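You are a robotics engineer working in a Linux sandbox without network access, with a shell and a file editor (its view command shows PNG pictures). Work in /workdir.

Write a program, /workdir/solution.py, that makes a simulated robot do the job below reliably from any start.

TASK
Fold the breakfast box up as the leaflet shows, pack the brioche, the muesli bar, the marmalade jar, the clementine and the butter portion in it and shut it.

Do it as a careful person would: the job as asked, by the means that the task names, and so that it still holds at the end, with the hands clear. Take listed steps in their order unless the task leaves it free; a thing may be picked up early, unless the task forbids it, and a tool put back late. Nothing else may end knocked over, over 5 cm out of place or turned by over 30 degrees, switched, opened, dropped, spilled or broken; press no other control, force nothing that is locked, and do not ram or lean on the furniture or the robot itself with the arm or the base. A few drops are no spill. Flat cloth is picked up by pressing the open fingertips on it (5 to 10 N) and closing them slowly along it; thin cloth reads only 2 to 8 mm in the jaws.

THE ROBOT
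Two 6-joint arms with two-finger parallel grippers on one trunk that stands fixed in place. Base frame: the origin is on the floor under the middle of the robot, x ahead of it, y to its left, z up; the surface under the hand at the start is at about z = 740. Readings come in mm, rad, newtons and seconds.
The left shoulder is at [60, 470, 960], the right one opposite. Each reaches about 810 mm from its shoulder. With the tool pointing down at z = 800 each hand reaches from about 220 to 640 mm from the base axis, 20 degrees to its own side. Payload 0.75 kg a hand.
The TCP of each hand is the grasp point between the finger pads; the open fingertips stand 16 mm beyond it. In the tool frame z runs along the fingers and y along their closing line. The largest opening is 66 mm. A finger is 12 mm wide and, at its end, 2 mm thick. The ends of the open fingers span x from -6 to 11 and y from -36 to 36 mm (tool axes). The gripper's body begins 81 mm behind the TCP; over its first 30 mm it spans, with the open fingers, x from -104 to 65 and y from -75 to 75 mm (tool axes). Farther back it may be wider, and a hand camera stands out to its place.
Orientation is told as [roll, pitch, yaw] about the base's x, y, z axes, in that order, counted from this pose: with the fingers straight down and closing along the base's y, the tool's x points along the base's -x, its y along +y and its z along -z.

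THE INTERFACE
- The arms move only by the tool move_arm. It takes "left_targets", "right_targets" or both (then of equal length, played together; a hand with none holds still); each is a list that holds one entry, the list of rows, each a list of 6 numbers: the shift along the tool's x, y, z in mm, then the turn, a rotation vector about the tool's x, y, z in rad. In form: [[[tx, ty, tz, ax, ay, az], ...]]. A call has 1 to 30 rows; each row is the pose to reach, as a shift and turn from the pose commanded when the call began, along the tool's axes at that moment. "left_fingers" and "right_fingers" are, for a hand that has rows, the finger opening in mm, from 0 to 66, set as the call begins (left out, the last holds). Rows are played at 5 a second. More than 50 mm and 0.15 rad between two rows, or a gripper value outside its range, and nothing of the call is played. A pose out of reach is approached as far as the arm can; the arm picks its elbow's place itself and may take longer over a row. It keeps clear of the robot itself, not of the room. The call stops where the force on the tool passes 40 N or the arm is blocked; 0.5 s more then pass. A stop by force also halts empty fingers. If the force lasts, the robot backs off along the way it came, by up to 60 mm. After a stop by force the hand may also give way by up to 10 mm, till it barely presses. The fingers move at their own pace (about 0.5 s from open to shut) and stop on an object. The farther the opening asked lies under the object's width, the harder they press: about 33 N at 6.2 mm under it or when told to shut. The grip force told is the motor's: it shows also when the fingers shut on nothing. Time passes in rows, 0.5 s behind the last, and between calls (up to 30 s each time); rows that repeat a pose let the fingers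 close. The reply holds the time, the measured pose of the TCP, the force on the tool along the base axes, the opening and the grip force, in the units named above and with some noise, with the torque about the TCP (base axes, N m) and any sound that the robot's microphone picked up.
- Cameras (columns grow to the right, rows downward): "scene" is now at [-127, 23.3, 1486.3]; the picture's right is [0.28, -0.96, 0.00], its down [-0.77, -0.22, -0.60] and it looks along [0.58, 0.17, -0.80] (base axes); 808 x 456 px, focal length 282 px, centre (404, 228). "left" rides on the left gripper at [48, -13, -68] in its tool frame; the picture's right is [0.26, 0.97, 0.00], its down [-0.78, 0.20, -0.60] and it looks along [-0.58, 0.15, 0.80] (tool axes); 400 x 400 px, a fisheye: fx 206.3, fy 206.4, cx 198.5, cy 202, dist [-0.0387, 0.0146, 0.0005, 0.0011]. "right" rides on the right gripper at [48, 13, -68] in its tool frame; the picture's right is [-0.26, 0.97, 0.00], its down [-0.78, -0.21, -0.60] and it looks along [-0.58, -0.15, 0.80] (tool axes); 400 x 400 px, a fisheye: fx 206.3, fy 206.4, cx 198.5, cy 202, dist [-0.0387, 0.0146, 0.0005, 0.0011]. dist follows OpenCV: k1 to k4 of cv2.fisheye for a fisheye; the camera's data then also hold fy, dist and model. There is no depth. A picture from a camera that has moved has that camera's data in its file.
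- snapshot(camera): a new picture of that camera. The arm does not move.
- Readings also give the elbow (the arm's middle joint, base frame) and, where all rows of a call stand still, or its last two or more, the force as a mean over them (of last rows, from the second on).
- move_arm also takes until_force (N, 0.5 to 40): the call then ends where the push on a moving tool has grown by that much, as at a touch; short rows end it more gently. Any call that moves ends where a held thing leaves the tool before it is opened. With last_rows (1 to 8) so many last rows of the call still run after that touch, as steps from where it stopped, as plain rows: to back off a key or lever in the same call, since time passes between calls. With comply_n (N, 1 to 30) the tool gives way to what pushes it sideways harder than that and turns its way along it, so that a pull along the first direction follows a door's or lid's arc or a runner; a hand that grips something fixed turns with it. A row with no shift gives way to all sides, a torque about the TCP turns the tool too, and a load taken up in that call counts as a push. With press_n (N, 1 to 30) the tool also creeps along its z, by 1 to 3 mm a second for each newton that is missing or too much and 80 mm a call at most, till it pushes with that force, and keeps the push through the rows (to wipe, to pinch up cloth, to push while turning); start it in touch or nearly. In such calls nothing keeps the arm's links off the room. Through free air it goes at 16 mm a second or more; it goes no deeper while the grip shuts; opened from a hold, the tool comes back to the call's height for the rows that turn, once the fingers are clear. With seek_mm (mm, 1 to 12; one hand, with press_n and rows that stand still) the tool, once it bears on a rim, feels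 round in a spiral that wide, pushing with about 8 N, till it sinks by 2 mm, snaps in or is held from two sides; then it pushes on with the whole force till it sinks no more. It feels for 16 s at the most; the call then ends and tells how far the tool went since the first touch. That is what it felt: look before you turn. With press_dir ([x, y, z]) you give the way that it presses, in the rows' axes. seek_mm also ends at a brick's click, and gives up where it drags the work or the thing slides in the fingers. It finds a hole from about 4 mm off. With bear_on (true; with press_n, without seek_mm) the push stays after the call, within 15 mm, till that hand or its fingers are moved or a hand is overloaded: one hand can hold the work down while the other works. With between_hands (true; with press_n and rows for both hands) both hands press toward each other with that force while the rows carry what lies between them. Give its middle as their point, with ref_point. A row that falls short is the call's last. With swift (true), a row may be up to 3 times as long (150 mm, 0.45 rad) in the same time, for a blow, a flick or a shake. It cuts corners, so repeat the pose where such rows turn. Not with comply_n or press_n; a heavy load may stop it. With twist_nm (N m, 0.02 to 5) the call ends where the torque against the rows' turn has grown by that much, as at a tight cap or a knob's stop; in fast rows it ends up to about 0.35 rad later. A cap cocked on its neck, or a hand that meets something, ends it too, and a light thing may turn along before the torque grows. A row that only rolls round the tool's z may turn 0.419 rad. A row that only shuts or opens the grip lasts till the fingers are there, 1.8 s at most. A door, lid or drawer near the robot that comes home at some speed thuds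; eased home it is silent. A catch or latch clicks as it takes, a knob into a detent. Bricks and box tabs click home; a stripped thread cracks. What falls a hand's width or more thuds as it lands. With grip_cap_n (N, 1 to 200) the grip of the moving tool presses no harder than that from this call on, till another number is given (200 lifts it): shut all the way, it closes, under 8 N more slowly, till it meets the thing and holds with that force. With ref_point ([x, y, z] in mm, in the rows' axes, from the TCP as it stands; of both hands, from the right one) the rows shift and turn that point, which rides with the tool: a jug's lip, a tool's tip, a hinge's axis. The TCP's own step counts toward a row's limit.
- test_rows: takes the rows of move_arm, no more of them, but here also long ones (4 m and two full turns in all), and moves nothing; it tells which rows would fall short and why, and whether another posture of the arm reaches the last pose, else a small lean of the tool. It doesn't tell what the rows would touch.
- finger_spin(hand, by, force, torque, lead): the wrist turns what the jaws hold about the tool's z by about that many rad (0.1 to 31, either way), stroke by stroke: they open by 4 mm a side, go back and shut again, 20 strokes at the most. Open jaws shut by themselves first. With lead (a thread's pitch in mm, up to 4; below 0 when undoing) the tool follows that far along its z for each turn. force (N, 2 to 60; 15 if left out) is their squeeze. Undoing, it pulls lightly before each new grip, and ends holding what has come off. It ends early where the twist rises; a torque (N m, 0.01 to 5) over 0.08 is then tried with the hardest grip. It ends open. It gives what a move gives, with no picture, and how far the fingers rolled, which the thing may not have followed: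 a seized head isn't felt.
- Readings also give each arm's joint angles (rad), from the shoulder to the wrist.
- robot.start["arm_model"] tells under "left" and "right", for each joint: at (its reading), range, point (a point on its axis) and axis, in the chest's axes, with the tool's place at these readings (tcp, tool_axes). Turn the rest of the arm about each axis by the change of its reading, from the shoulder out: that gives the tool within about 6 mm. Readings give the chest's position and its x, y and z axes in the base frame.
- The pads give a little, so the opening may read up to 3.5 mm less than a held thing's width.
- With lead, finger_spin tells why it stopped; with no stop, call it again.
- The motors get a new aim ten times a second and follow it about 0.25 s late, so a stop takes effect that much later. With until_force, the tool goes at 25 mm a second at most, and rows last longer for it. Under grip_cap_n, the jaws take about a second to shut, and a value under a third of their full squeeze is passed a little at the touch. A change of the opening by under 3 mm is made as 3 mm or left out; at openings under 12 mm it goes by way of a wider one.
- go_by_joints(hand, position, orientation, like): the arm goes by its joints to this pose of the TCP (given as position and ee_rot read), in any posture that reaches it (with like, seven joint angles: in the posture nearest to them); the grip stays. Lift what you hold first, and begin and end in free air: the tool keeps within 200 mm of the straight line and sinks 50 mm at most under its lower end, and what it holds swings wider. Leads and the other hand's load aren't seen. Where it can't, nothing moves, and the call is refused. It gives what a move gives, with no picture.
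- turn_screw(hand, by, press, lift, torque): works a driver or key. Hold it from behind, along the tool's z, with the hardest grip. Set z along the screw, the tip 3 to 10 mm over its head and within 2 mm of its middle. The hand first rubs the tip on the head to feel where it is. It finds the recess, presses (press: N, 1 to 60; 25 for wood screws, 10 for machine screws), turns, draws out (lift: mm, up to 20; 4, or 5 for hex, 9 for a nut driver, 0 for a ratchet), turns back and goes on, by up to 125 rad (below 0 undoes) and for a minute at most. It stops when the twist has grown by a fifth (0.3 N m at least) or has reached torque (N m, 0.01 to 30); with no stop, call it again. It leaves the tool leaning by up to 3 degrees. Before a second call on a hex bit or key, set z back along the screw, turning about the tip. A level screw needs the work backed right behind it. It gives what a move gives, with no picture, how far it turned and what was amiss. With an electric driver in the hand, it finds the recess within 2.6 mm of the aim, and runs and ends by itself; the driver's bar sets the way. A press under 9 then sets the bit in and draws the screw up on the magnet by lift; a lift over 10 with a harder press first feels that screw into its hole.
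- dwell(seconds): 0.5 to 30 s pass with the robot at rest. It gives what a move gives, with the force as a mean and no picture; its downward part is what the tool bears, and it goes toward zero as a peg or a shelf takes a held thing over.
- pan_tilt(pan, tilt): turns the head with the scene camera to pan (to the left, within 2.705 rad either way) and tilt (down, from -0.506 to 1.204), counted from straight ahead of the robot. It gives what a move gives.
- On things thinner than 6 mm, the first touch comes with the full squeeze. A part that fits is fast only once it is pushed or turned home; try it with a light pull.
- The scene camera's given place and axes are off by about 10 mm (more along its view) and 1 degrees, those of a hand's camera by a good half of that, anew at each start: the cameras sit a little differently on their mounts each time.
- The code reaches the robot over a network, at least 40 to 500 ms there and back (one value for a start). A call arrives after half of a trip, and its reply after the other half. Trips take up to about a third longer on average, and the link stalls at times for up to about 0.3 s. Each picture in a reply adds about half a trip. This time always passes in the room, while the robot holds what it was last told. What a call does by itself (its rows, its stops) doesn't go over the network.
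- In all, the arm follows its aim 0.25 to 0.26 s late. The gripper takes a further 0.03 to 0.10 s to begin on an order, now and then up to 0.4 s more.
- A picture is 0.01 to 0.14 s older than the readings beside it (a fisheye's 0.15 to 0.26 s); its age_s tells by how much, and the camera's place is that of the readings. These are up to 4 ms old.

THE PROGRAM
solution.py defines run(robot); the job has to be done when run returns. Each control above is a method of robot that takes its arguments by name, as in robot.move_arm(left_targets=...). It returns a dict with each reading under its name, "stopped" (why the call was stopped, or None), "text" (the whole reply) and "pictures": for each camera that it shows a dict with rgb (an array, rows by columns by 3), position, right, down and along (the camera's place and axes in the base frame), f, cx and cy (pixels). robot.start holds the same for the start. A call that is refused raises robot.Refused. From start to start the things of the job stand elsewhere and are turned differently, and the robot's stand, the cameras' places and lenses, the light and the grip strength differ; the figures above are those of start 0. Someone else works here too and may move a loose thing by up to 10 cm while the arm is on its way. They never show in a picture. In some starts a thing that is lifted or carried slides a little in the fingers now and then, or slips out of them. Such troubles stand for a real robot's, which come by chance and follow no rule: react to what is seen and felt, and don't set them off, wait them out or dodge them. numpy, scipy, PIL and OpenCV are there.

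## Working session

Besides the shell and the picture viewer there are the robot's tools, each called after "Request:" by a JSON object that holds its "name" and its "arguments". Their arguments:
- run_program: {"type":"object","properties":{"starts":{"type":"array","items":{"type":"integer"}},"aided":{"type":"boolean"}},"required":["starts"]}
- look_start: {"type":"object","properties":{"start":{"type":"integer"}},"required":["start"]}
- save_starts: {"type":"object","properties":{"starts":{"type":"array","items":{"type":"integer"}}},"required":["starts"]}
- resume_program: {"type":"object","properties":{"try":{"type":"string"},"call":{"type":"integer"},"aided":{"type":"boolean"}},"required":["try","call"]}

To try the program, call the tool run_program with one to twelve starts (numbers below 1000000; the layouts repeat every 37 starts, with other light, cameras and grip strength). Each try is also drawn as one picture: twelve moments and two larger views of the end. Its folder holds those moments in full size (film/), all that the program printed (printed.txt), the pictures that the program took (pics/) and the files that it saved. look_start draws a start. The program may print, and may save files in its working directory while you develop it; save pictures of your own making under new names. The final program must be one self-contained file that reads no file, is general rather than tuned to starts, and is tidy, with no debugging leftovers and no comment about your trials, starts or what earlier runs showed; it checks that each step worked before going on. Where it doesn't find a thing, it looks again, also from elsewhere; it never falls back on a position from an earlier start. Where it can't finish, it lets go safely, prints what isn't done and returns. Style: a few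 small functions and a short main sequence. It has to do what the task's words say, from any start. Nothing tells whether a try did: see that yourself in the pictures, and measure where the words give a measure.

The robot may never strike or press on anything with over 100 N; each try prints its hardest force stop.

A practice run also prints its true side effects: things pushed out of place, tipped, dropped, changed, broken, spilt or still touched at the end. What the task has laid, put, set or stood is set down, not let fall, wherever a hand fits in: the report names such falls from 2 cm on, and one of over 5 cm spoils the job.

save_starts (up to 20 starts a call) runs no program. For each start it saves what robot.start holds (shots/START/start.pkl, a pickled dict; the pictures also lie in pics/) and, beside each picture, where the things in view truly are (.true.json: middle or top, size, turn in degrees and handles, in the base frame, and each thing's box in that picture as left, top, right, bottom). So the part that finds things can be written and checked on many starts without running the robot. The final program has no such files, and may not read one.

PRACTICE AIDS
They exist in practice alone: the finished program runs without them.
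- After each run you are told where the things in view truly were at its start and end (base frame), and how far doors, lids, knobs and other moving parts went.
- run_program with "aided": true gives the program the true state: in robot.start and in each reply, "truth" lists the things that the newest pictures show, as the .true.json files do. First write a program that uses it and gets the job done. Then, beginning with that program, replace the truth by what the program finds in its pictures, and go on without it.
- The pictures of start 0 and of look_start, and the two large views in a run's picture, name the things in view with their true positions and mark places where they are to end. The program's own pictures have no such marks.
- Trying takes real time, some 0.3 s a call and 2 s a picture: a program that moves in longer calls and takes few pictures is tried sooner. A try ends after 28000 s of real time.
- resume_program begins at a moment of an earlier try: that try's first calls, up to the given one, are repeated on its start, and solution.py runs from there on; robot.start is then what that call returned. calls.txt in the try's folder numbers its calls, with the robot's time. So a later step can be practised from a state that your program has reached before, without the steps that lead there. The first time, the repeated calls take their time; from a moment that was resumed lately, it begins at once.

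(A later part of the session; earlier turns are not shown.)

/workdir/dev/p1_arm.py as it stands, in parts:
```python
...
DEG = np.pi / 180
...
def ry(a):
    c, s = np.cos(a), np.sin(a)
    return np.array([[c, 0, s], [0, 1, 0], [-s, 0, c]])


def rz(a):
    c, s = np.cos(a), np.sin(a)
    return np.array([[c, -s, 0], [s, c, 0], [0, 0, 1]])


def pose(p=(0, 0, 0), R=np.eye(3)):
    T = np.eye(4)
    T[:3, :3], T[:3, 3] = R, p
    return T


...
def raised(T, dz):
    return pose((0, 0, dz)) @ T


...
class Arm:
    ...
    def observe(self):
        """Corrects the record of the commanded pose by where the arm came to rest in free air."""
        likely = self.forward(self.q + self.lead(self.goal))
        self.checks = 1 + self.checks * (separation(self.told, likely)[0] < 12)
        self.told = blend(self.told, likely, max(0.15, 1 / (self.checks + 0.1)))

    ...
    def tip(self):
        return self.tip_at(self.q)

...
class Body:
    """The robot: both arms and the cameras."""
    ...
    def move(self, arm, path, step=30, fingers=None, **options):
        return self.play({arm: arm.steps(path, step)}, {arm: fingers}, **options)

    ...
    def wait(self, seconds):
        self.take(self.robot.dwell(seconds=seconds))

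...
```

```bash
cd /workdir; cat dev/p7b_pack.py dev/dbg.py dev/aid.py; cat brief sec
```

```text
# ---------------------------------------------------------------- packing

FINGER = ((0, 2, -6, 6), (-12, 7, -10, 8), (-24, 12, -15, 10), (-39, 19, -21, 12), (-55, 24, -26, 14))   # z, thickness, x from, to


def grasps(food, skew=False):
    """Hands that grip a food, in its frame, the widths that they grip and how awkward they are."""
    yaws = range(0, 180, 15) if food.round else (0, 90) if food.slab[0] < 50 else (0,)
    ways = grid(yaws, range(-48, 49, 6), [0] if food.round else (-14, -7, 0, 7, 14), [0], [0])
    if skew and not food.round:
        ways = grid(yaws, range(-48, 49, 12), (-14, 0, 14), (-17, 0, 17), np.array([-0.3, 0, 0.3]) * (food.slab[0] - 30))
    yaw, pitch, roll, askew, shift = ways.T
    widths = np.where(yaw == 90, *food.slab[:2])
    heights = np.maximum(food.grip_height, 3 + (widths / 2 + 6) * np.abs(roll) * DEG)
    turns = Rotation.from_euler("ZYX", np.c_[yaw + askew, pitch, roll] * DEG).as_matrix()
    hands = np.array([pose((x, 0, z + 8), R @ DOWN) for x, z, R in zip(shift, heights, turns)])
    return backed(hands, -8), widths, np.abs(ways[:, 1:]) @ (1 / 150, 1 / 50, 1 / 150, 1 / 250)


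def tray_gap(box, points):
    """How far points lie outside the space between the walls, with the back wall still leaning out."""
    return slab_gap(apply(inv(box.frame), points) + (0, 12, 0), 200, 200, np.inf, 2)


def handling(job, arm, food, frames, hands, widths, awkwardness):
    """How well an arm can hold a food at each of these frames, for each way round of the hand and each grasp."""
    poses, others = frames[:, None] @ hands, [other for other in job.room.food if other is not food]
    fingers = np.array([[(x, s * (width / 2 + 4 + y), z, 1) for z, thickness, *xs in FINGER for x in xs
                         for y in (0, thickness) for s in (-1, 1)] + list(HAND.T) for width in widths])
    scores = []
    for flip, ease in zip(FLIPS, job.room.eases(arm, np.stack([raised(poses, 40), poses], -3), False)):
        points = fingers @ np.swapaxes((poses @ flip)[..., :3, :], -1, -2)
        gap = tray_gap(job.box, points)
        gap = np.maximum(np.where(tray_gap(job.box, poses[..., None, :3, 3]) < 0, -gap, gap - 10), points[..., 2] - TABLE - 62)
        gap = np.minimum(gap, nearest(others, points)).min(-1)
        scores.append(np.minimum(np.minimum(ease * 1.5, 1 - awkwardness), 0.6 + 0.4 * np.tanh(gap / 8) - awkwardness / 2))
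    return np.array(scores)


def best_transfer(job, food, arms, targets, skew=False):
    """The best way to take a food to one of these frames: score, arm, grasp, width and frame."""
    hands, widths, _ = ways = grasps(food, skew)
    scores = np.array([handling(job, arm, food, np.array([food.frame, *targets]), *ways) for arm in arms])
    scores = np.minimum(scores[:, :, :1], scores[:, :, 1:]) + 0.1 * (scores[:, :, :1] + scores[:, :, 1:])
    arm, flip, target, grasp = best = np.unravel_index(scores.argmax(), scores.shape)
    return scores[best], arms[arm], hands[grasp] @ FLIPS[flip], widths[grasp], targets[target]


def slots(job, food):
    x, y, angle = food.slot
    return [job.box.frame @ pose((x, y, CARD), rz((angle + a) * DEG)) for a in range(0, 360, 30 if food.round else 180)]


def plan_stopover(job, food, arms, taken, onward):
    """Like best_transfer: to a place on the table, clear of these points, where the onward arm can take it again."""
    places = grid(range(280, 541, 20), range(-120, 301, 20), range(0, 360, 30))
    outline = spread(places, grid(*(np.linspace(-side / 2, side / 2, 4) for side in food.slab[:2]), [5]))
    x, y, _ = np.moveaxis(apply(inv(job.room.table), outline), -1, 0)
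    clear = KDTree(taken[:, :2]).query(outline[..., :2], distance_upper_bound=150)[0].clip(0, 150)
    others = nearest([other for other in job.room.food if other is not food], outline)
    gap = np.min([clear - 10, others, x - 10, TABLE_SIZE[1] - 15 - y, job.room.gap(outline)], (0, 2))
    upright = np.array([pose(UP * food.grip_height, DOWN)]), [food.slab[1]], 0
    reach = {arm: handling(job, arm, food, lying(places), *upright).max((0, 2)) for arm in {*arms, onward}}
    plans = []
    for arm in arms:
        worth = np.min([reach[arm] + 0.3, reach[onward], gap / 15], 0) + (gap + clear.min(1)) / 1500 - 10 * (gap < 2)
        targets = list(lying(places)[np.argsort(worth)[-24:]])
        plain = best_transfer(job, food, [arm], targets)
        plans.append(plain if plain[0] > 0.3 else best_transfer(job, food, [arm], targets[::2], True))
    return max(plans, key=lambda plan: plan[0])


def plan_packing(job, food, arms):
    """Like best_transfer: to the box if that can be done, which adds 2 to the score, else to a stopover."""
    direct = best_transfer(job, food, arms, slots(job, food))
    if direct[0] > (0.1 if food.fetched else 0.55):
        return direct[0] + 2, *direct[1:]
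    return plan_stopover(job, food, arms, job.box.points(), job.body.right)


def swivel(job, food):
    """Pushes one end of a food that no hand can grip, so that it comes to point at the nearer shoulder."""
    body, (length, width, *_) = job.body, food.slab
    arm = min(body.arms, key=lambda arm: np.linalg.norm(food.frame[:3, 3] - arm.shoulder))
    x, y, _ = np.sign(apply(inv(food.frame), arm.shoulder))
    pushes = [np.array([reaching(arm, apply(food.frame, (end * x * length * 0.3, -end * y * (width / 2 + d), 9)), tilt) @ flip
                        for d in (28, -20)]) for end in (1, -1) for tilt in (20, 35, 48) for flip in FLIPS]
    eases = np.minimum(job.room.eases(arm, np.array(pushes), False)[0], 0.6)
    if eases.max() < 0:
        return
    start, end = pushes[eases.argmax()]
    body.travel(arm, raised(start, 60), 0)
    body.move(arm, [start, end, blend(end, start, 0.2), raised(blend(end, start, 0.2), 70)], 8)
    body.retire(arm)


def carry(job, arm, food, start, end):
    """Carries a gripped food, no higher than it has to go. Tells whether it is still in the fingers."""
    line, others = np.linspace(start[:3, 3], end[:3, 3], 16), [other for other in job.room.food if other is not food]
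    reach = food.slab[0] / 2 + 30
    height = 75 if tray_gap(job.box, line).min() < reach else 50 if nearest(others, line).min() < reach else 15
    turns = [arm.tip_at(q)[:3, :3] for q in np.linspace(*(arm.joints_for(raised(T, height)) for T in (start, end)), 16)]
    way = [pose(p + UP * height, R) for p, R in zip(line, turns)]
    held, before = arm.opening - 12, job.box.frame
    if not job.body.move(arm, way, 12, free=True, holding=True):
        return False
    if tray_gap(job.box, line[-1]) < 0:
        job.look(arm)
        end = job.box.frame @ inv(before) @ end
    return job.body.move(arm, [raised(end, height), raised(end, 6), end], 6, holding=True) and arm.opening > held


def close_in(job, food, arm, planner):
    """Brings a hand over a food till its camera sees it there. Tells whether it does."""
    height, others = 80, [other for other in job.room.food if other is not food]
    for _ in range(4):
        expected = food.frame[:3, 3]
        job.body.travel(arm, raised(food.frame @ planner(job, food, [arm])[2], height), 66)
        if not job.seek(food, job.view(arm), others, expected[:2], 120):
            height += 35
        elif np.linalg.norm(food.frame[:3, 3] - expected) < 25:
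            return True
    return False


def transfer(job, food, arm, planner):
    """Takes a food to where the planner wants it. Gives the plan's score, or 0 if the food didn't get there."""
    body = job.body
    if not close_in(job, food, arm, planner):
        return 0
    score, _, hand, width, target = planner(job, food, [arm]); print(food.name, arm.name, '%.2f' % score, place_of(food.frame).round(), place_of(target).round(), 'tilt %.0f' % (np.arccos(-hand[2, 2]) / DEG))
    if score < 0.05:
        return 0
    start, end = food.frame @ hand, target @ hand
    body.play({arm: arm.swing([arm.joints_for(raised(start, 70))])}, {arm: min(66, width + 18)}, True)
    body.move(arm, [raised(start, 12), start], 6)
    body.grip(arm, 0, food.squeeze, 10); fp(job, 'grip', arm, food)
    arrived = arm.opening > width - 18 and carry(job, arm, food, start, raised(end @ inv(start) @ arm.tip, 1.5))
    if arrived:
        food.frame = target
    food.fell_in = not arrived and tray_gap(job.box, arm.tip[:3, 3]) < 15
    fp(job, 'set', arm, food)
    body.move(arm, [arm.aim] * 3 + [raised(arm.aim, 80)], 8, min(66, arm.opening + 10), grip_cap_n=200)
    return score * arrived


def clear_way(job, taken):
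    """Sets aside the food that lies where the box or the hands are about to go, at these points."""
    body, planner = job.body, partial(plan_stopover, taken=taken, onward=job.body.left)
    for _ in range(8):
        foods = [food for food in job.room.loose if nearest([food], taken).min() < 8]
        plans = {food: planner(job, food, body.arms) for food in foods}
        food = max(plans, key=lambda food: plans[food][0], default=None)
        if food is None or plans[food][0] < 0.1:
            return
        arm = plans[food][1]
        body.retire(body.left if arm is body.right else body.right)
        transfer(job, food, arm, planner)
        body.retire(arm)
        job.locate_food([job.view()])


def plan_corners(box):
    return np.array([box.frame @ pose((x, y, 10), rz(45 * DEG) @ DOWN) for x, y in ((60, -50), (60, 50), (-40, 50), (-60, 190))])


def pack(job):
    body = job.body
    place_box(job, [(body.right, plan_corners)], FRONT_HANDLES)
    body.retire(body.right)
    for _ in range(24):
        job.box = track(job.box, [job.view()], {})
        plans = {food: plan_packing(job, food, body.arms) for food in job.locate_food(job.overviews())}
        if not plans:
            break
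        food = max(plans, key=lambda food: plans[food][0] - food.misses - tray_gap(job.box, food.frame[:3, 3]) / 1000)
        score, arm, *_ = plans[food]
        if score < 0.1:
            swivel(job, food)
        else:
            score = transfer(job, food, arm, plan_packing)
            food.fetched, food.packed = food.fetched or score > 0, score > 2
            body.retire(arm)
        food.misses += score < 0.1 and not food.fell_in
        if not job.room.loose:
            return
    raise Trouble("not packed: " + ", ".join(food.name for food in job.room.loose))

# ---- debugging aids
import pickle, json
np.set_printoptions(suppress=True, precision=1, linewidth=200)
SHORT = {'left side':'far','right side':'near','left front ear':'farFE','right front ear':'nearFE','left back ear':'farBE','right back ear':'nearBE','front wall':'front','wall top':'top','inner wall':'inner','back wall':'back','lid':'lid','left lid wing':'farW','right lid wing':'nearW','lid flap':'flap'}
def tbox(truth):
    t = [t for t in truth if t['name'] == 'breakfast box'][0]
    B = pose((t['centre'][0], t['centre'][1], 740), rz((t['yaw'] - 180) * DEG))
    H = {SHORT[x['name'][14:]]: x for x in truth if x['name'][14:] in SHORT}
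    P = [((0, 0), t['centre'])] + [(FLAT[k], x['centre']) for k, x in H.items() if k in FLAT and x['centre'][2] < 746]
    if len(P) > 2:
        f = lambda d: np.r_[np.concatenate([(apply(B @ pose((d[0], d[1], 0), rz(d[2] * DEG)), (*p, 0)) - c)[:2] for p, c in P]), d[2]]
        d = least_squares(f, np.zeros(3), loss='cauchy').x
        B = B @ pose((d[0], d[1], 0), rz(d[2] * DEG))
    return B
FLAT = dict(far=(130.5, 0), near=(-130.5, 0), front=(0, 125.6), back=(0, -125.6), lid=(0, -246.1), flap=(0, -362.7))
def tang(b, k): return ([t['now'] for t in b.reply['truth'] if SHORT.get(t['name'][14:]) == k] + [np.nan])[0]
_seen = {}
def tstate(truth):
    o = ''
    for t in truth or []:
        n = t['name'][14:]
        if t['name'] == 'breakfast box': o += f"box{[int(c) for c in t['centre']]} {(t['yaw'])%360-180:.0f} t{t['tilt']} "
        if n in SHORT and abs(t['now'] - _seen.get(n, 0)) > 1.5: _seen[n] = t['now']; o += f"{SHORT[n]}={t['now']:.0f} "
    return o
def say(b, tag, arm, B):
    r = b.reply; x = [l for l in r['text'].split('\n') if not l.startswith(('left_', 'right_', 'chest', 'head', 'time_s', 'left joints', 'right joints', 'stops so'))]
    print(f"{tag:8s} tip{apply(inv(B), arm.tip[:3, 3])} aim{apply(inv(B), arm.aim[:3, 3])} F{(B[:3,:3].T @ arm.force).round(0)} o{arm.opening} g{r[arm.name + '_finger_force']} | {tstate(r.get('truth'))}", *x)
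def felt(a):
    e = a.joints(a.told) - a.q - a.lead(a.goal); w = 1 / np.array([3, 20, 10, 4, 4, 4])
    A = np.array([a.strain_for(a.q, f) for f in np.eye(3)]).T
    return np.linalg.lstsq(A * w[:, None], e * w, rcond=None)[0]
OFFS = {12: ([-33.8, -2.0, -6.0, 65.3, 43.7, -36.2], [-6.7, -14.1, 17.2, 44.0, -31.2, -35.6]), 26: ([11.8,12.7,-10.5,-54.2,12.2,-47.0], [-7.0,1.6,-10.9,19.2,18.9,-8.0])}
def setup(robot, n):
    b = Body(Counting(robot)); b.left.offsets, b.right.offsets = np.array(OFFS[n]) / 1000
    return b, b.left, b.right
_play = Body.play
def _play2(self, *a, **k):
    ok = _play(self, *a, **k)
    if not ok: print('  !!', *[l[:160] for l in self.reply['text'].split('\n') if 'reach' in l or 'stopped' in l])
    return ok
Body.play = _play2
LONG = dict(farFE='far front ear', nearFE='near front ear', farBE='far back ear', nearBE='near back ear', farW='far wing', nearW='near wing')
_ang = {}; _last = [None]
def truebox(b, look=None):
    tr = b.robot.snapshot(camera=look)['truth'] if look else b.reply['truth']
    _last[0] = tr
    for t in tr:
        k = SHORT.get(t['name'][14:])
        if k: _ang[LONG.get(k, k)] = t['now']
    return Box(tbox(tr), {**dict.fromkeys(PANELS, 0.0), **_ang})
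def rp(b, tag, arm):
    e = arm.tip[:3, 3] - arm.aim[:3, 3]
    snd = [l for l in b.reply['text'].split('\n') if 'heard' in l]
    print(tag, f"e{e.round().astype(int)} F{arm.force.round().astype(int)} o{arm.opening:.0f}", tstate(b.reply.get('truth')), *snd)
NCALL = [0]
class Counting:
    def __init__(s, r): s.r = r
    def __getattr__(s, k):
        v = getattr(s.r, k)
        if k in ('start', 'Refused'): return v
        NCALL[0] += 1; return v

import time
SIZES = {'brioche': (115, 52, 34), 'muesli bar': (115, 33, 18), 'marmalade jar': (40, 40, 40), 'clementine': (52, 52, 38), 'butter portion': (44, 32, 16)}
class TF:
    def __init__(s, t): s.frame, s.size = pose(t['centre'], rz(t['yaw'] * DEG)), np.array(SIZES[t['name']], float)
_best = Room.best_frame
def _best2(self, box, tasks, turns):
    t = time.time(); F = _best(self, box, tasks, turns); B = Box(F, box.angles)
    print('frame', place_of(F).round(), 'foot %.1f' % self.footing(box, F[None])[0], [float(round(max(self.ease(a, p(B)) for p in ps), 1)) for a, *ps in tasks], '%.0fs' % (time.time() - t))
    return F
Room.best_frame = _best2
def adopt(arm, T, force):
    T = T @ max(FLIPS, key=lambda f: (T @ f)[:3, 0] @ arm.tip[:3, 0])
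    q = arm.joints_for(T); arm.rows([(q, arm.strain_for(q, force))]); return T
import builtins, traceback, copy
LOG = []; _out = []
def logto():
    f = open('log.txt', 'w', buffering=1); globals()['print'] = lambda *a, **k: builtins.print(*a, file=f, **k)
def pack_view(v):
    return dict({k: x for k, x in v.lens.items() if k != 'rgb'}, png=cv2.imencode('.png', np.asarray(v.lens['rgb']))[1]), v.frame
def unpack_view(p): return View(dict(p[0], rgb=cv2.imdecode(p[0]['png'], 1)), p[1])
_truths = []
def _picture(self, camera):
    r = self.robot.snapshot(camera=camera); _truths.append(r.get('truth') or []); return r['pictures'][camera]
Body.picture = _picture
def true_now(job):
    tr = list({t['name']: t for t in sum(_truths[-2:], [])}.values())
    for t in tr:
        k = SHORT.get(t['name'][14:])
        if k: _ang[LONG.get(k, k)] = t['now']
    F = job.gauge @ tbox(tr) if any(t['name'] == 'breakfast box' for t in tr) else job.box.frame
    return tr, Box(F, {**dict.fromkeys(PANELS, 0.0), **_ang})
_look = Job.look; _view = Job.view; _views = []
def _view2(self, *a, **k):
    v = _view(self, *a, **k); _views.append(v); del _views[:-2]; return v
Job.view = _view2
AIDED = [False]
def _look2(job, arm, *a, **k):
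    pred = (job.box.frame, dict(job.box.angles)); _look(job, arm, *a, **k)
    if not _truths[-1]: return print('  look', NCALL[0], place_of(job.box.frame), {n: round(x) for n, x in job.box.angles.items() if abs(x - pred[1][n]) > 2})
    tr, box = true_now(job); vis = {LONG.get(SHORT[t['name'][14:]], SHORT[t['name'][14:]]) for t in tr if t['name'][14:] in SHORT}
    LOG.append(dict(n=NCALL[0], arm=arm.name, views=[pack_view(v) for v in _views], pred=pred, args=a, true=(box.frame, dict(box.angles)), got=(job.box.frame, dict(job.box.angles)), truth=tr))
    dp = place_of(job.box.frame) - place_of(box.frame); da = {n: (round(job.box.angles[n]), round(box.angles[n])) for n in vis if n not in ('top', 'inner') and abs(job.box.angles[n] - box.angles[n]) > 3}
    print('  look', NCALL[0], tstate(tr), *(['ERR', dp, da] if da or (abs(dp) > (3, 3, 1)).any() else []))
    if AIDED[0]: job.box = box
Job.look = _look2
MARKS = {}
def mark(job, name):
    print('==', name, NCALL[0], 't=%.0f' % job.body.reply['time_s'])
    MARKS[name] = copy.deepcopy(dict(n=NCALL[0], arms=[vars(a) for a in job.body.arms], box=(job.box.frame, job.box.angles), head=job.head, gauge=job.gauge, ang=_ang,
                       room=(job.room.leaflet, job.room.table), food={f.name: (f.frame, f.packed) for f in job.room.food}))
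def restore(robot, blob):
    import base64; s = min(pickle.loads(base64.b64decode(blob)), key=lambda s: sum(np.abs(a['reading'][:3, 3] - robot.start[a['name'] + '_position']).sum() for a in s['arms'])); job = Job(Counting(robot)); NCALL[0] = s['n']
    for a, v in zip(job.body.arms, s['arms']): vars(a).update(v); a.read(robot.start)
    job.box, job.head, job.gauge, job.room = Box(*s['box']), s['head'], s['gauge'], Room(*s['room']); _ang.update(s['ang'])
    for f in job.room.food:
        F, p = s['food'].get(f.name, (None, False)); f.frame, f.packed = (F, p) if isinstance(p, bool) else (lying(place_of(F)), False)
    return job
def begin(robot):
    logto()
    if 'STATE' in globals(): return restore(robot, STATE)
    job = Job(Counting(robot)); job.survey(); job.gauge = np.eye(4)
    job.truth0 = tr = list({t['name']: t for t in sum(_truths, [])}.values())
    if tr:
        job.gauge = job.box.frame @ inv(tbox(tr))
        print('cal', place_of(job.box.frame) - place_of(tbox(tr)), *[(a.offsets * 1000).round() for a in job.body.arms], place_of(job.room.leaflet), place_of(job.room.table))
    return job
def steps(job, *ss):
    try:
        for step in ss: mark(job, step.__name__); assert attempt(job, step)
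        mark(job, 'end')
    except Exception:
        print(traceback.format_exc()[-700:])
    d = dict(log=LOG, flog=FLOG, marks=MARKS, cal=[(a.offsets, a.mount) for a in job.body.arms], head=job.head, room=(job.room.leaflet, job.room.table), gauge=job.gauge)
    if hasattr(job, 'shots'): d.update(survey=[pack_view(job.scene)] + [pack_view(s[0]) for a in job.shots for s in job.shots[a]], qs=[s[1:] for a in job.shots for s in job.shots[a]], truth0=job.truth0)
    pickle.dump(d, open('log.pkl', 'wb'))
def st(job, tag, arm):
    if not job.body.reply.get('truth'): return rp(job.body, tag, arm)
    b = job.body; tr = b.reply['truth']; C = inv(Box(job.gauge @ tbox(tr)).crease('front'))
    h = apply(C, apply(arm.tip, [(0, s * arm.opening / 2, 0) for s in (-1, 1)])); h = h[np.argsort(-h[:, 0])]
    print(tag, 'out', h[0, ::2].round(), 'in', h[1, ::2].round(), 'o%.0f' % arm.opening, 'e', (C[:3, :3] @ (arm.tip - arm.aim)[:3, 3]).round(), 'F', C[:3, :3] @ felt(arm), 'box', apply(C, job.box.crease('front')[:3, 3])[:2].round(),
          *['%s%.0f' % (k[0] + k[-2:] * ('E' in k), tang(b, k)) for k in ('front', 'top', 'inner', 'far', 'farFE', 'near', 'nearFE')], *[l for l in b.reply['text'].split('\n') if 'heard' in l])
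FLOG = []
def dbg_food(job, food, view, frame, c):
    t = [t for t in _truths[-1] + (sum(_truths, []) if NCALL[0] < 40 else []) if t['name'] == food.name]; e = None
    if t:
        e = place_of(frame) - place_of(getattr(job, 'gauge', np.eye(4)) @ pose(t[0]['centre'], rz(t[0]['yaw'] * DEG))); e[2] = 0 if food.round else (e[2] + 90) % 180 - 90
    if not FLOG or FLOG[-1]['id'] != (id(view), NCALL[0]): FLOG.append(dict(id=(id(view), NCALL[0]), n=NCALL[0], view=pack_view(view), truth=_truths[-1], box=(job.box.frame, dict(job.box.angles)), name=food.name))
    if not view.distant or c < 0.35 or (t and np.abs(e).max() > 10): print('  food', NCALL[0], food.name[:4], 'S' if view.distant else 'H', '%.2f' % c, place_of(frame).round() if e is None else e)
def fp(job, tag, arm, food):
    t = [t for t in job.body.reply.get('truth') or [] if t['name'] == food.name]; o = ''
    if t: c = apply(job.gauge, t[0]['centre']); o = 'hand%s box%s yaw%.0f tilt%s' % (apply(inv(arm.tip), c).round(), apply(inv(job.box.frame), c).round(), (t[0]['yaw'] - place_of(job.box.frame)[2] + 90) % 180 - 90, t[0]['tilt'])
    rp(job.body, '%s %s g%.1f' % (tag, o, job.body.reply[arm.name + '_finger_force']), arm)
#!/bin/sh
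cd /workdir; date +%T; for d in $(ls -d runs/${1}_*); do echo "#### $d $(grep '^==' $d/log.txt | awk '{printf "%s:%s ", substr($2,1,9), $(NF-1)}')"; grep -E 'ERR|!!|Error|Trouble|^home' $d/log.txt | sed -E 's/box\[.* ERR/ERR/' | cut -c1-${2:-130} | head -${3:-12}; done
#!/bin/sh
# sec RUN from to [width]
awk -v a="^== $2" -v b="^== $3" '$0~a{p=1} $0~b{p=0} p{print}' /workdir/runs/$1/log.txt | sed -E 's/ \(the read.*//; s/the force on the tool passed its limit //; s/, 74[12]\]/]/; s/ t0 / /' | grep -vE '^(  File|    )' | cut -c1-${4:-130}
```

```bash
cd /workdir; cat > dev/e57.py <<'E'
def run(robot):
    b = Body(robot); R = b.right; R.observe(); robot.snapshot(camera='scene'); robot.snapshot(camera='right'); b.wait(0.5); T = raised(R.tip, -30)
    def z(tag): print(tag, [(t['centre'], t['yaw']) for t in b.reply['truth'] if t['name'] == 'breakfast box'], b.reply['time_s'])
    z('start'); print(R.tip[:3, 3], R.tip[:3, 2], R.opening); b.move(R, [T], 10); z('down')
    for i in range(3):
        b.move(R, [T @ pose(R=ry(a * DEG)) for a in (20, -20, 0)], 10); z('y')
    for i in range(2):
        b.move(R, [T @ pose(R=rz(a * DEG)) for a in (15, -15, 0)], 10); z('z')
    b.move(R, [raised(T, 40)], 10); z('up')
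E
./mk dev/e57.py
```

```text
(no output)
```

Request:
{"name": "resume_program", "arguments": {"try": "114_start24", "call": 173, "aided": true}}

```text
start 24: the program ran to its end; ended at 392 s after 10 calls; force stops 0; side effects: none; picture: runs/117_start24/film.png
truly, at the start (base frame, mm): breakfast box middle [406.0, -31.0, 741.0], turned 157.0 degrees; brioche middle [273.0, 241.0, 757.0], turned -112.0 degrees; breakfast box inside top [405.0, -33.0, 743.0], turned 157.0 degrees; muesli bar middle [464.0, 245.0, 749.0], turned -6.0 degrees; marmalade jar middle [608.0, 202.0, 760.0], turned -144.0 degrees; clementine middle [612.0, 114.0, 759.0], turned -157.0 degrees; butter portion middle [543.0, 386.0, 748.0], turned -70.0 degrees; breakfast box right side middle [286.0, 21.0, 741.0], turned to 0.0 degrees (shut 90.0, open 0.0); breakfast box back wall middle [356.0, -147.0, 741.0], turned to -0.0 degrees (shut 90.0, open 0.0); breakfast box right back ear middle [238.0, -92.0, 741.0], turned to 0.0 degrees (shut 90.0, open 0.0); breakfast box front wall middle [456.0, 85.0, 741.0], turned to -0.0 degrees (shut 90.0, open 0.0); breakfast box right front ear middle [334.0, 133.0, 741.0], turned to -0.0 degrees (shut 90.0, open 0.0); breakfast box left side middle [526.0, -83.0, 741.0], turned to 0.0 degrees (shut 90.0, open 0.0); breakfast box left back ear middle [477.0, -195.0, 741.0], turned to 0.0 degrees (shut 90.0, open 0.0); breakfast box wall top middle [468.0, 114.0, 741.0], turned to -0.0 degrees (shut 90.0, open 0.0); breakfast box lid middle [309.0, -257.0, 741.0], turned to -0.0 degrees (shut 90.0, open 0.0)
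truly, at the end (base frame, mm): breakfast box middle [449.0, -214.0, 742.0], turned 137.0 degrees; brioche middle [273.0, 241.0, 757.0], turned -112.0 degrees; breakfast box inside top [448.0, -215.0, 743.0], turned 137.0 degrees; muesli bar middle [464.0, 245.0, 749.0], turned -6.0 degrees; marmalade jar middle [608.0, 202.0, 760.0], turned -144.0 degrees; clementine middle [353.0, 238.0, 759.0], turned -37.0 degrees; butter portion middle [543.0, 386.0, 748.0], turned -70.0 degrees; breakfast box left back ear middle [463.0, -390.0, 755.0], turned to 25.0 degrees (shut 90.0, open 0.0); breakfast box left side middle [545.0, -303.0, 742.0], turned to 1.2 degrees (shut 90.0, open 0.0); breakfast box back wall middle [363.0, -306.0, 742.0], turned to -0.1 degrees (shut 90.0, open 0.0); breakfast box left lid wing middle [367.0, -479.0, 742.0], turned to 1.0 degrees (shut 90.0, open 0.0); breakfast box lid middle [282.0, -394.0, 741.0], turned to 0.1 degrees (shut 90.0, open 0.0); breakfast box right back ear middle [288.0, -231.0, 770.0], turned to -2.8 degrees (shut 90.0, open 0.0); breakfast box left front ear middle [628.0, -213.0, 742.0], turned to 0.3 degrees (shut 90.0, open 0.0); breakfast box right side middle [372.0, -142.0, 771.0], turned to 83.2 degrees (shut 90.0, open 0.0); breakfast box front wall middle [535.0, -121.0, 742.0], turned to -0.1 degrees (shut 90.0, open 0.0)
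truly, parts that move: breakfast box right side turns from 90 (shut) to 0 (open) degrees: 0 at the start, 0 to 83.3 on the way, 83.2 at the end; breakfast box back wall turns from 90 (shut) to 0 (open) degrees: -0 at the start, -0.1 to 0.3 on the way, -0.1 at the end; breakfast box right back ear turns from 90 (shut) to 0 (open) degrees: 0 at the start, -2.9 to 0 on the way, -2.8 at the end; breakfast box front wall turns from 90 (shut) to 0 (open) degrees: -0 at the start, -0.1 to 0.3 on the way, -0.1 at the end; breakfast box right front ear turns from 90 (shut) to 0 (open) degrees: -0 at the start, -0 to -0 on the way, -0 at the end; breakfast box left side turns from 90 (shut) to 0 (open) degrees: 0 at the start, -4.2 to 1.2 on the way, 1.2 at the end; breakfast box left back ear turns from 90 (shut) to 0 (open) degrees: 0 at the start, 0 to 25.6 on the way, 25 at the end; breakfast box wall top turns from 90 (shut) to 0 (open) degrees: -0 at the start, -0 to -0 on the way, -0 at the end
start [([444.0, -216.0, 807.0], 137.0)] 371.7
[ 453.7 -388.9  815.9] [-0.4 -0.3 -0.8] 65.9
down [([449.0, -214.0, 742.0], 137.0)] 373.0
y [([449.0, -214.0, 742.0], 137.0)] 376.6
y [([449.0, -214.0, 742.0], 137.0)] 380.4
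y [([449.0, -214.0, 742.0], 137.0)] 384.1
z [([449.0, -214.0, 742.0], 137.0)] 387.2
z [([449.0, -214.0, 742.0], 137.0)] 390.3
up [([449.0, -214.0, 742.0], 137.0)] 391.8
```

Request:
{"name": "resume_program", "arguments": {"try": "114_start21", "call": 79, "aided": true}}

```text
start 21: the program ran to its end; ended at 223 s after 10 calls; force stops 0; side effects: none; picture: runs/118_start21/film.png
truly, at the start (base frame, mm): breakfast box middle [407.0, -193.0, 741.0], turned 177.0 degrees; brioche middle [589.0, 277.0, 757.0], turned -18.0 degrees; breakfast box inside top [406.0, -194.0, 743.0], turned 177.0 degrees; muesli bar middle [377.0, 296.0, 749.0], turned -19.0 degrees; marmalade jar middle [437.0, 172.0, 760.0], turned -49.0 degrees; clementine middle [598.0, 182.0, 759.0], turned -172.0 degrees; butter portion middle [511.0, 112.0, 748.0], turned 169.0 degrees; breakfast box right front ear middle [282.0, -64.0, 741.0], turned to -0.0 degrees (shut 90.0, open 0.0); breakfast box front wall middle [412.0, -67.0, 741.0], turned to -0.0 degrees (shut 90.0, open 0.0); breakfast box wall top middle [414.0, -35.0, 741.0], turned to -0.0 degrees (shut 90.0, open 0.0); breakfast box inner wall middle [415.0, -3.0, 741.0], turned to -0.0 degrees (shut 90.0, open 0.0); breakfast box right side middle [276.0, -187.0, 741.0], turned to 0.0 degrees (shut 90.0, open 0.0); breakfast box left front ear middle [543.0, -76.0, 741.0], turned to -0.0 degrees (shut 90.0, open 0.0); breakfast box right back ear middle [271.0, -309.0, 741.0], turned to 0.0 degrees (shut 90.0, open 0.0); breakfast box left side middle [537.0, -198.0, 741.0], turned to 0.0 degrees (shut 90.0, open 0.0); breakfast box back wall middle [401.0, -318.0, 741.0], turned to -0.0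 degrees (shut 90.0, open 0.0)
truly, at the end (base frame, mm): breakfast box middle [428.0, -260.0, 742.0], turned 178.0 degrees; brioche middle [589.0, 277.0, 757.0], turned -18.0 degrees; breakfast box inside top [428.0, -261.0, 743.0], turned 178.0 degrees; muesli bar middle [377.0, 296.0, 749.0], turned -19.0 degrees; marmalade jar middle [437.0, 172.0, 760.0], turned -49.0 degrees; clementine middle [598.0, 182.0, 759.0], turned -172.0 degrees; butter portion middle [511.0, 112.0, 748.0], turned 169.0 degrees; breakfast box right front ear middle [302.0, -137.0, 756.0], turned to 29.1 degrees (shut 90.0, open 0.0); breakfast box right side middle [298.0, -256.0, 742.0], turned to 0.4 degrees (shut 90.0, open 0.0); breakfast box front wall middle [432.0, -134.0, 742.0], turned to 0.8 degrees (shut 90.0, open 0.0); breakfast box wall top middle [433.0, -101.0, 742.0], turned to -0.1 degrees (shut 90.0, open 0.0); breakfast box inner wall middle [434.0, -70.0, 743.0], turned to -0.1 degrees (shut 90.0, open 0.0); breakfast box right back ear middle [294.0, -378.0, 742.0], turned to 1.3 degrees (shut 90.0, open 0.0); breakfast box left front ear middle [562.0, -141.0, 742.0], turned to 0.4 degrees (shut 90.0, open 0.0); breakfast box back wall middle [424.0, -385.0, 742.0], turned to -0.1 degrees (shut 90.0, open 0.0); breakfast box left side middle [559.0, -264.0, 742.0], turned to -0.1 degrees (shut 90.0, open 0.0)
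truly, parts that move: breakfast box right front ear turns from 90 (shut) to 0 (open) degrees: -0 at the start, -0 to 29.1 on the way, 29.1 at the end; breakfast box front wall turns from 90 (shut) to 0 (open) degrees: -0 at the start, -0.5 to 0.8 on the way, 0.8 at the end; breakfast box wall top turns from 90 (shut) to 0 (open) degrees: -0 at the start, -0.1 to -0 on the way, -0.1 at the end; breakfast box inner wall turns from 90 (shut) to 0 (open) degrees: -0 at the start, -0.1 to -0 on the way, -0.1 at the end; breakfast box right side turns from 90 (shut) to 0 (open) degrees: 0 at the start, -1.3 to 0.4 on the way, 0.4 at the end; breakfast box left front ear turns from 90 (shut) to 0 (open) degrees: -0 at the start, -0 to 0.4 on the way, 0.4 at the end; breakfast box right back ear turns from 90 (shut) to 0 (open) degrees: 0 at the start, 0 to 1.3 on the way, 1.3 at the end; breakfast box left side turns from 90 (shut) to 0 (open) degrees: 0 at the start, -0.1 to 0 on the way, -0.1 at the end
start [([429.0, -263.0, 787.0], 178.0)] 200.1
[ 293.6 -141.4  809.3] [-0.  0. -1.] 65.9
down [([429.0, -260.0, 766.0], 178.0)] 201.7
y [([428.0, -260.0, 742.0], 178.0)] 205.8
y [([428.0, -260.0, 742.0], 178.0)] 209.9
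y [([428.0, -260.0, 742.0], 178.0)] 213.9
z [([428.0, -260.0, 742.0], 178.0)] 217.5
z [([428.0, -260.0, 742.0], 178.0)] 221.0
up [([428.0, -260.0, 742.0], 178.0)] 222.9
```

```bash
cd /workdir; sed -n 170,182p runs/114_start24/calls.txt | cut -c1-150; sed -n 75,86p runs/114_start21/calls.txt | cut -c1-150;  ./sec 114_start21 raise_sides fold_ears 150 | head -20
```

```text
170 368.4 s move_arm
171 369.6 s dwell
172 369.8 s snapshot
173 370.0 s snapshot
174 371.0 s snapshot
175 381.3 s move_arm
176 382.2 s move_arm
177 383.3 s dwell
178 383.5 s snapshot
179 383.7 s snapshot
180 387.0 s move_arm
181 390.1 s move_arm
182 392.5 s move_arm
75 191.1 s move_arm
76 193.6 s move_arm
77 195.2 s dwell
78 195.8 s snapshot
79 196.6 s snapshot
80 205.0 s move_arm
81 209.1 s move_arm
82 210.6 s dwell
83 211.1 s snapshot
84 211.9 s snapshot
85 215.9 s move_arm
86 218.6 s move_arm
== raise_sides 36 t=74
frame [ 407. -191.   -2.] foot 1.4 [1.4, 3.9] 0s
  look 42 box[407, -193] -3 
pinch e[1 1 1] F[ 5 10  7] o62 box[406, -193] -2 nearFE=2 
roll e[  1  -9 -10] F[1 1 2] o31 box[405, -197] -2 nearFE=8 
  look 52 box[404, -199] -1  ERR [ 0.1  3.8 -0.1] {}
  look 56 box[404, -199] -1 
pinch e[1 0 1] F[ 5  8 11] o62 box[404, -199] -1 nearFE=11 
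roll e[ 0 -2  0] F[-2 -2 18] o56 box[403, -203] -1 nearFE=58 
  look 66 box[402, -203] -1 nearFE=30 
frame [ 425. -260.    0.] foot 2.1 [1.8, 1.5, 1.0] 1s
  look 72 box[402, -203] -1 
  look 79 box[429, -263, 787] -2 t8 nearFE=28  ERR [24.7  0.5 -4.8] {}
frame [ 440. -280.    0.] foot 2.1 [2.4, 1.4, 1.0] 1s
  look 84 box[410, -221] -8 nearFE=26  ERR [-0.6  1.9 -0. ] {'near front ear': (29, 26)}
  look 91 box[437, -281] 0  ERR [-0.2  1.4 -0. ] {'near front ear': (29, 25)}
frame [ 439. -277.    0.] foot 2.2 [2.4, 1.4, 1.0] 1s
  look 96 box[437, -281] 0  ERR [-0.6  3.3  0. ] {'near front ear': (29, 25)}
  look 104 box[440, -278] -2 nearFE=24 near=28 
== flatten near 104 t=262
```

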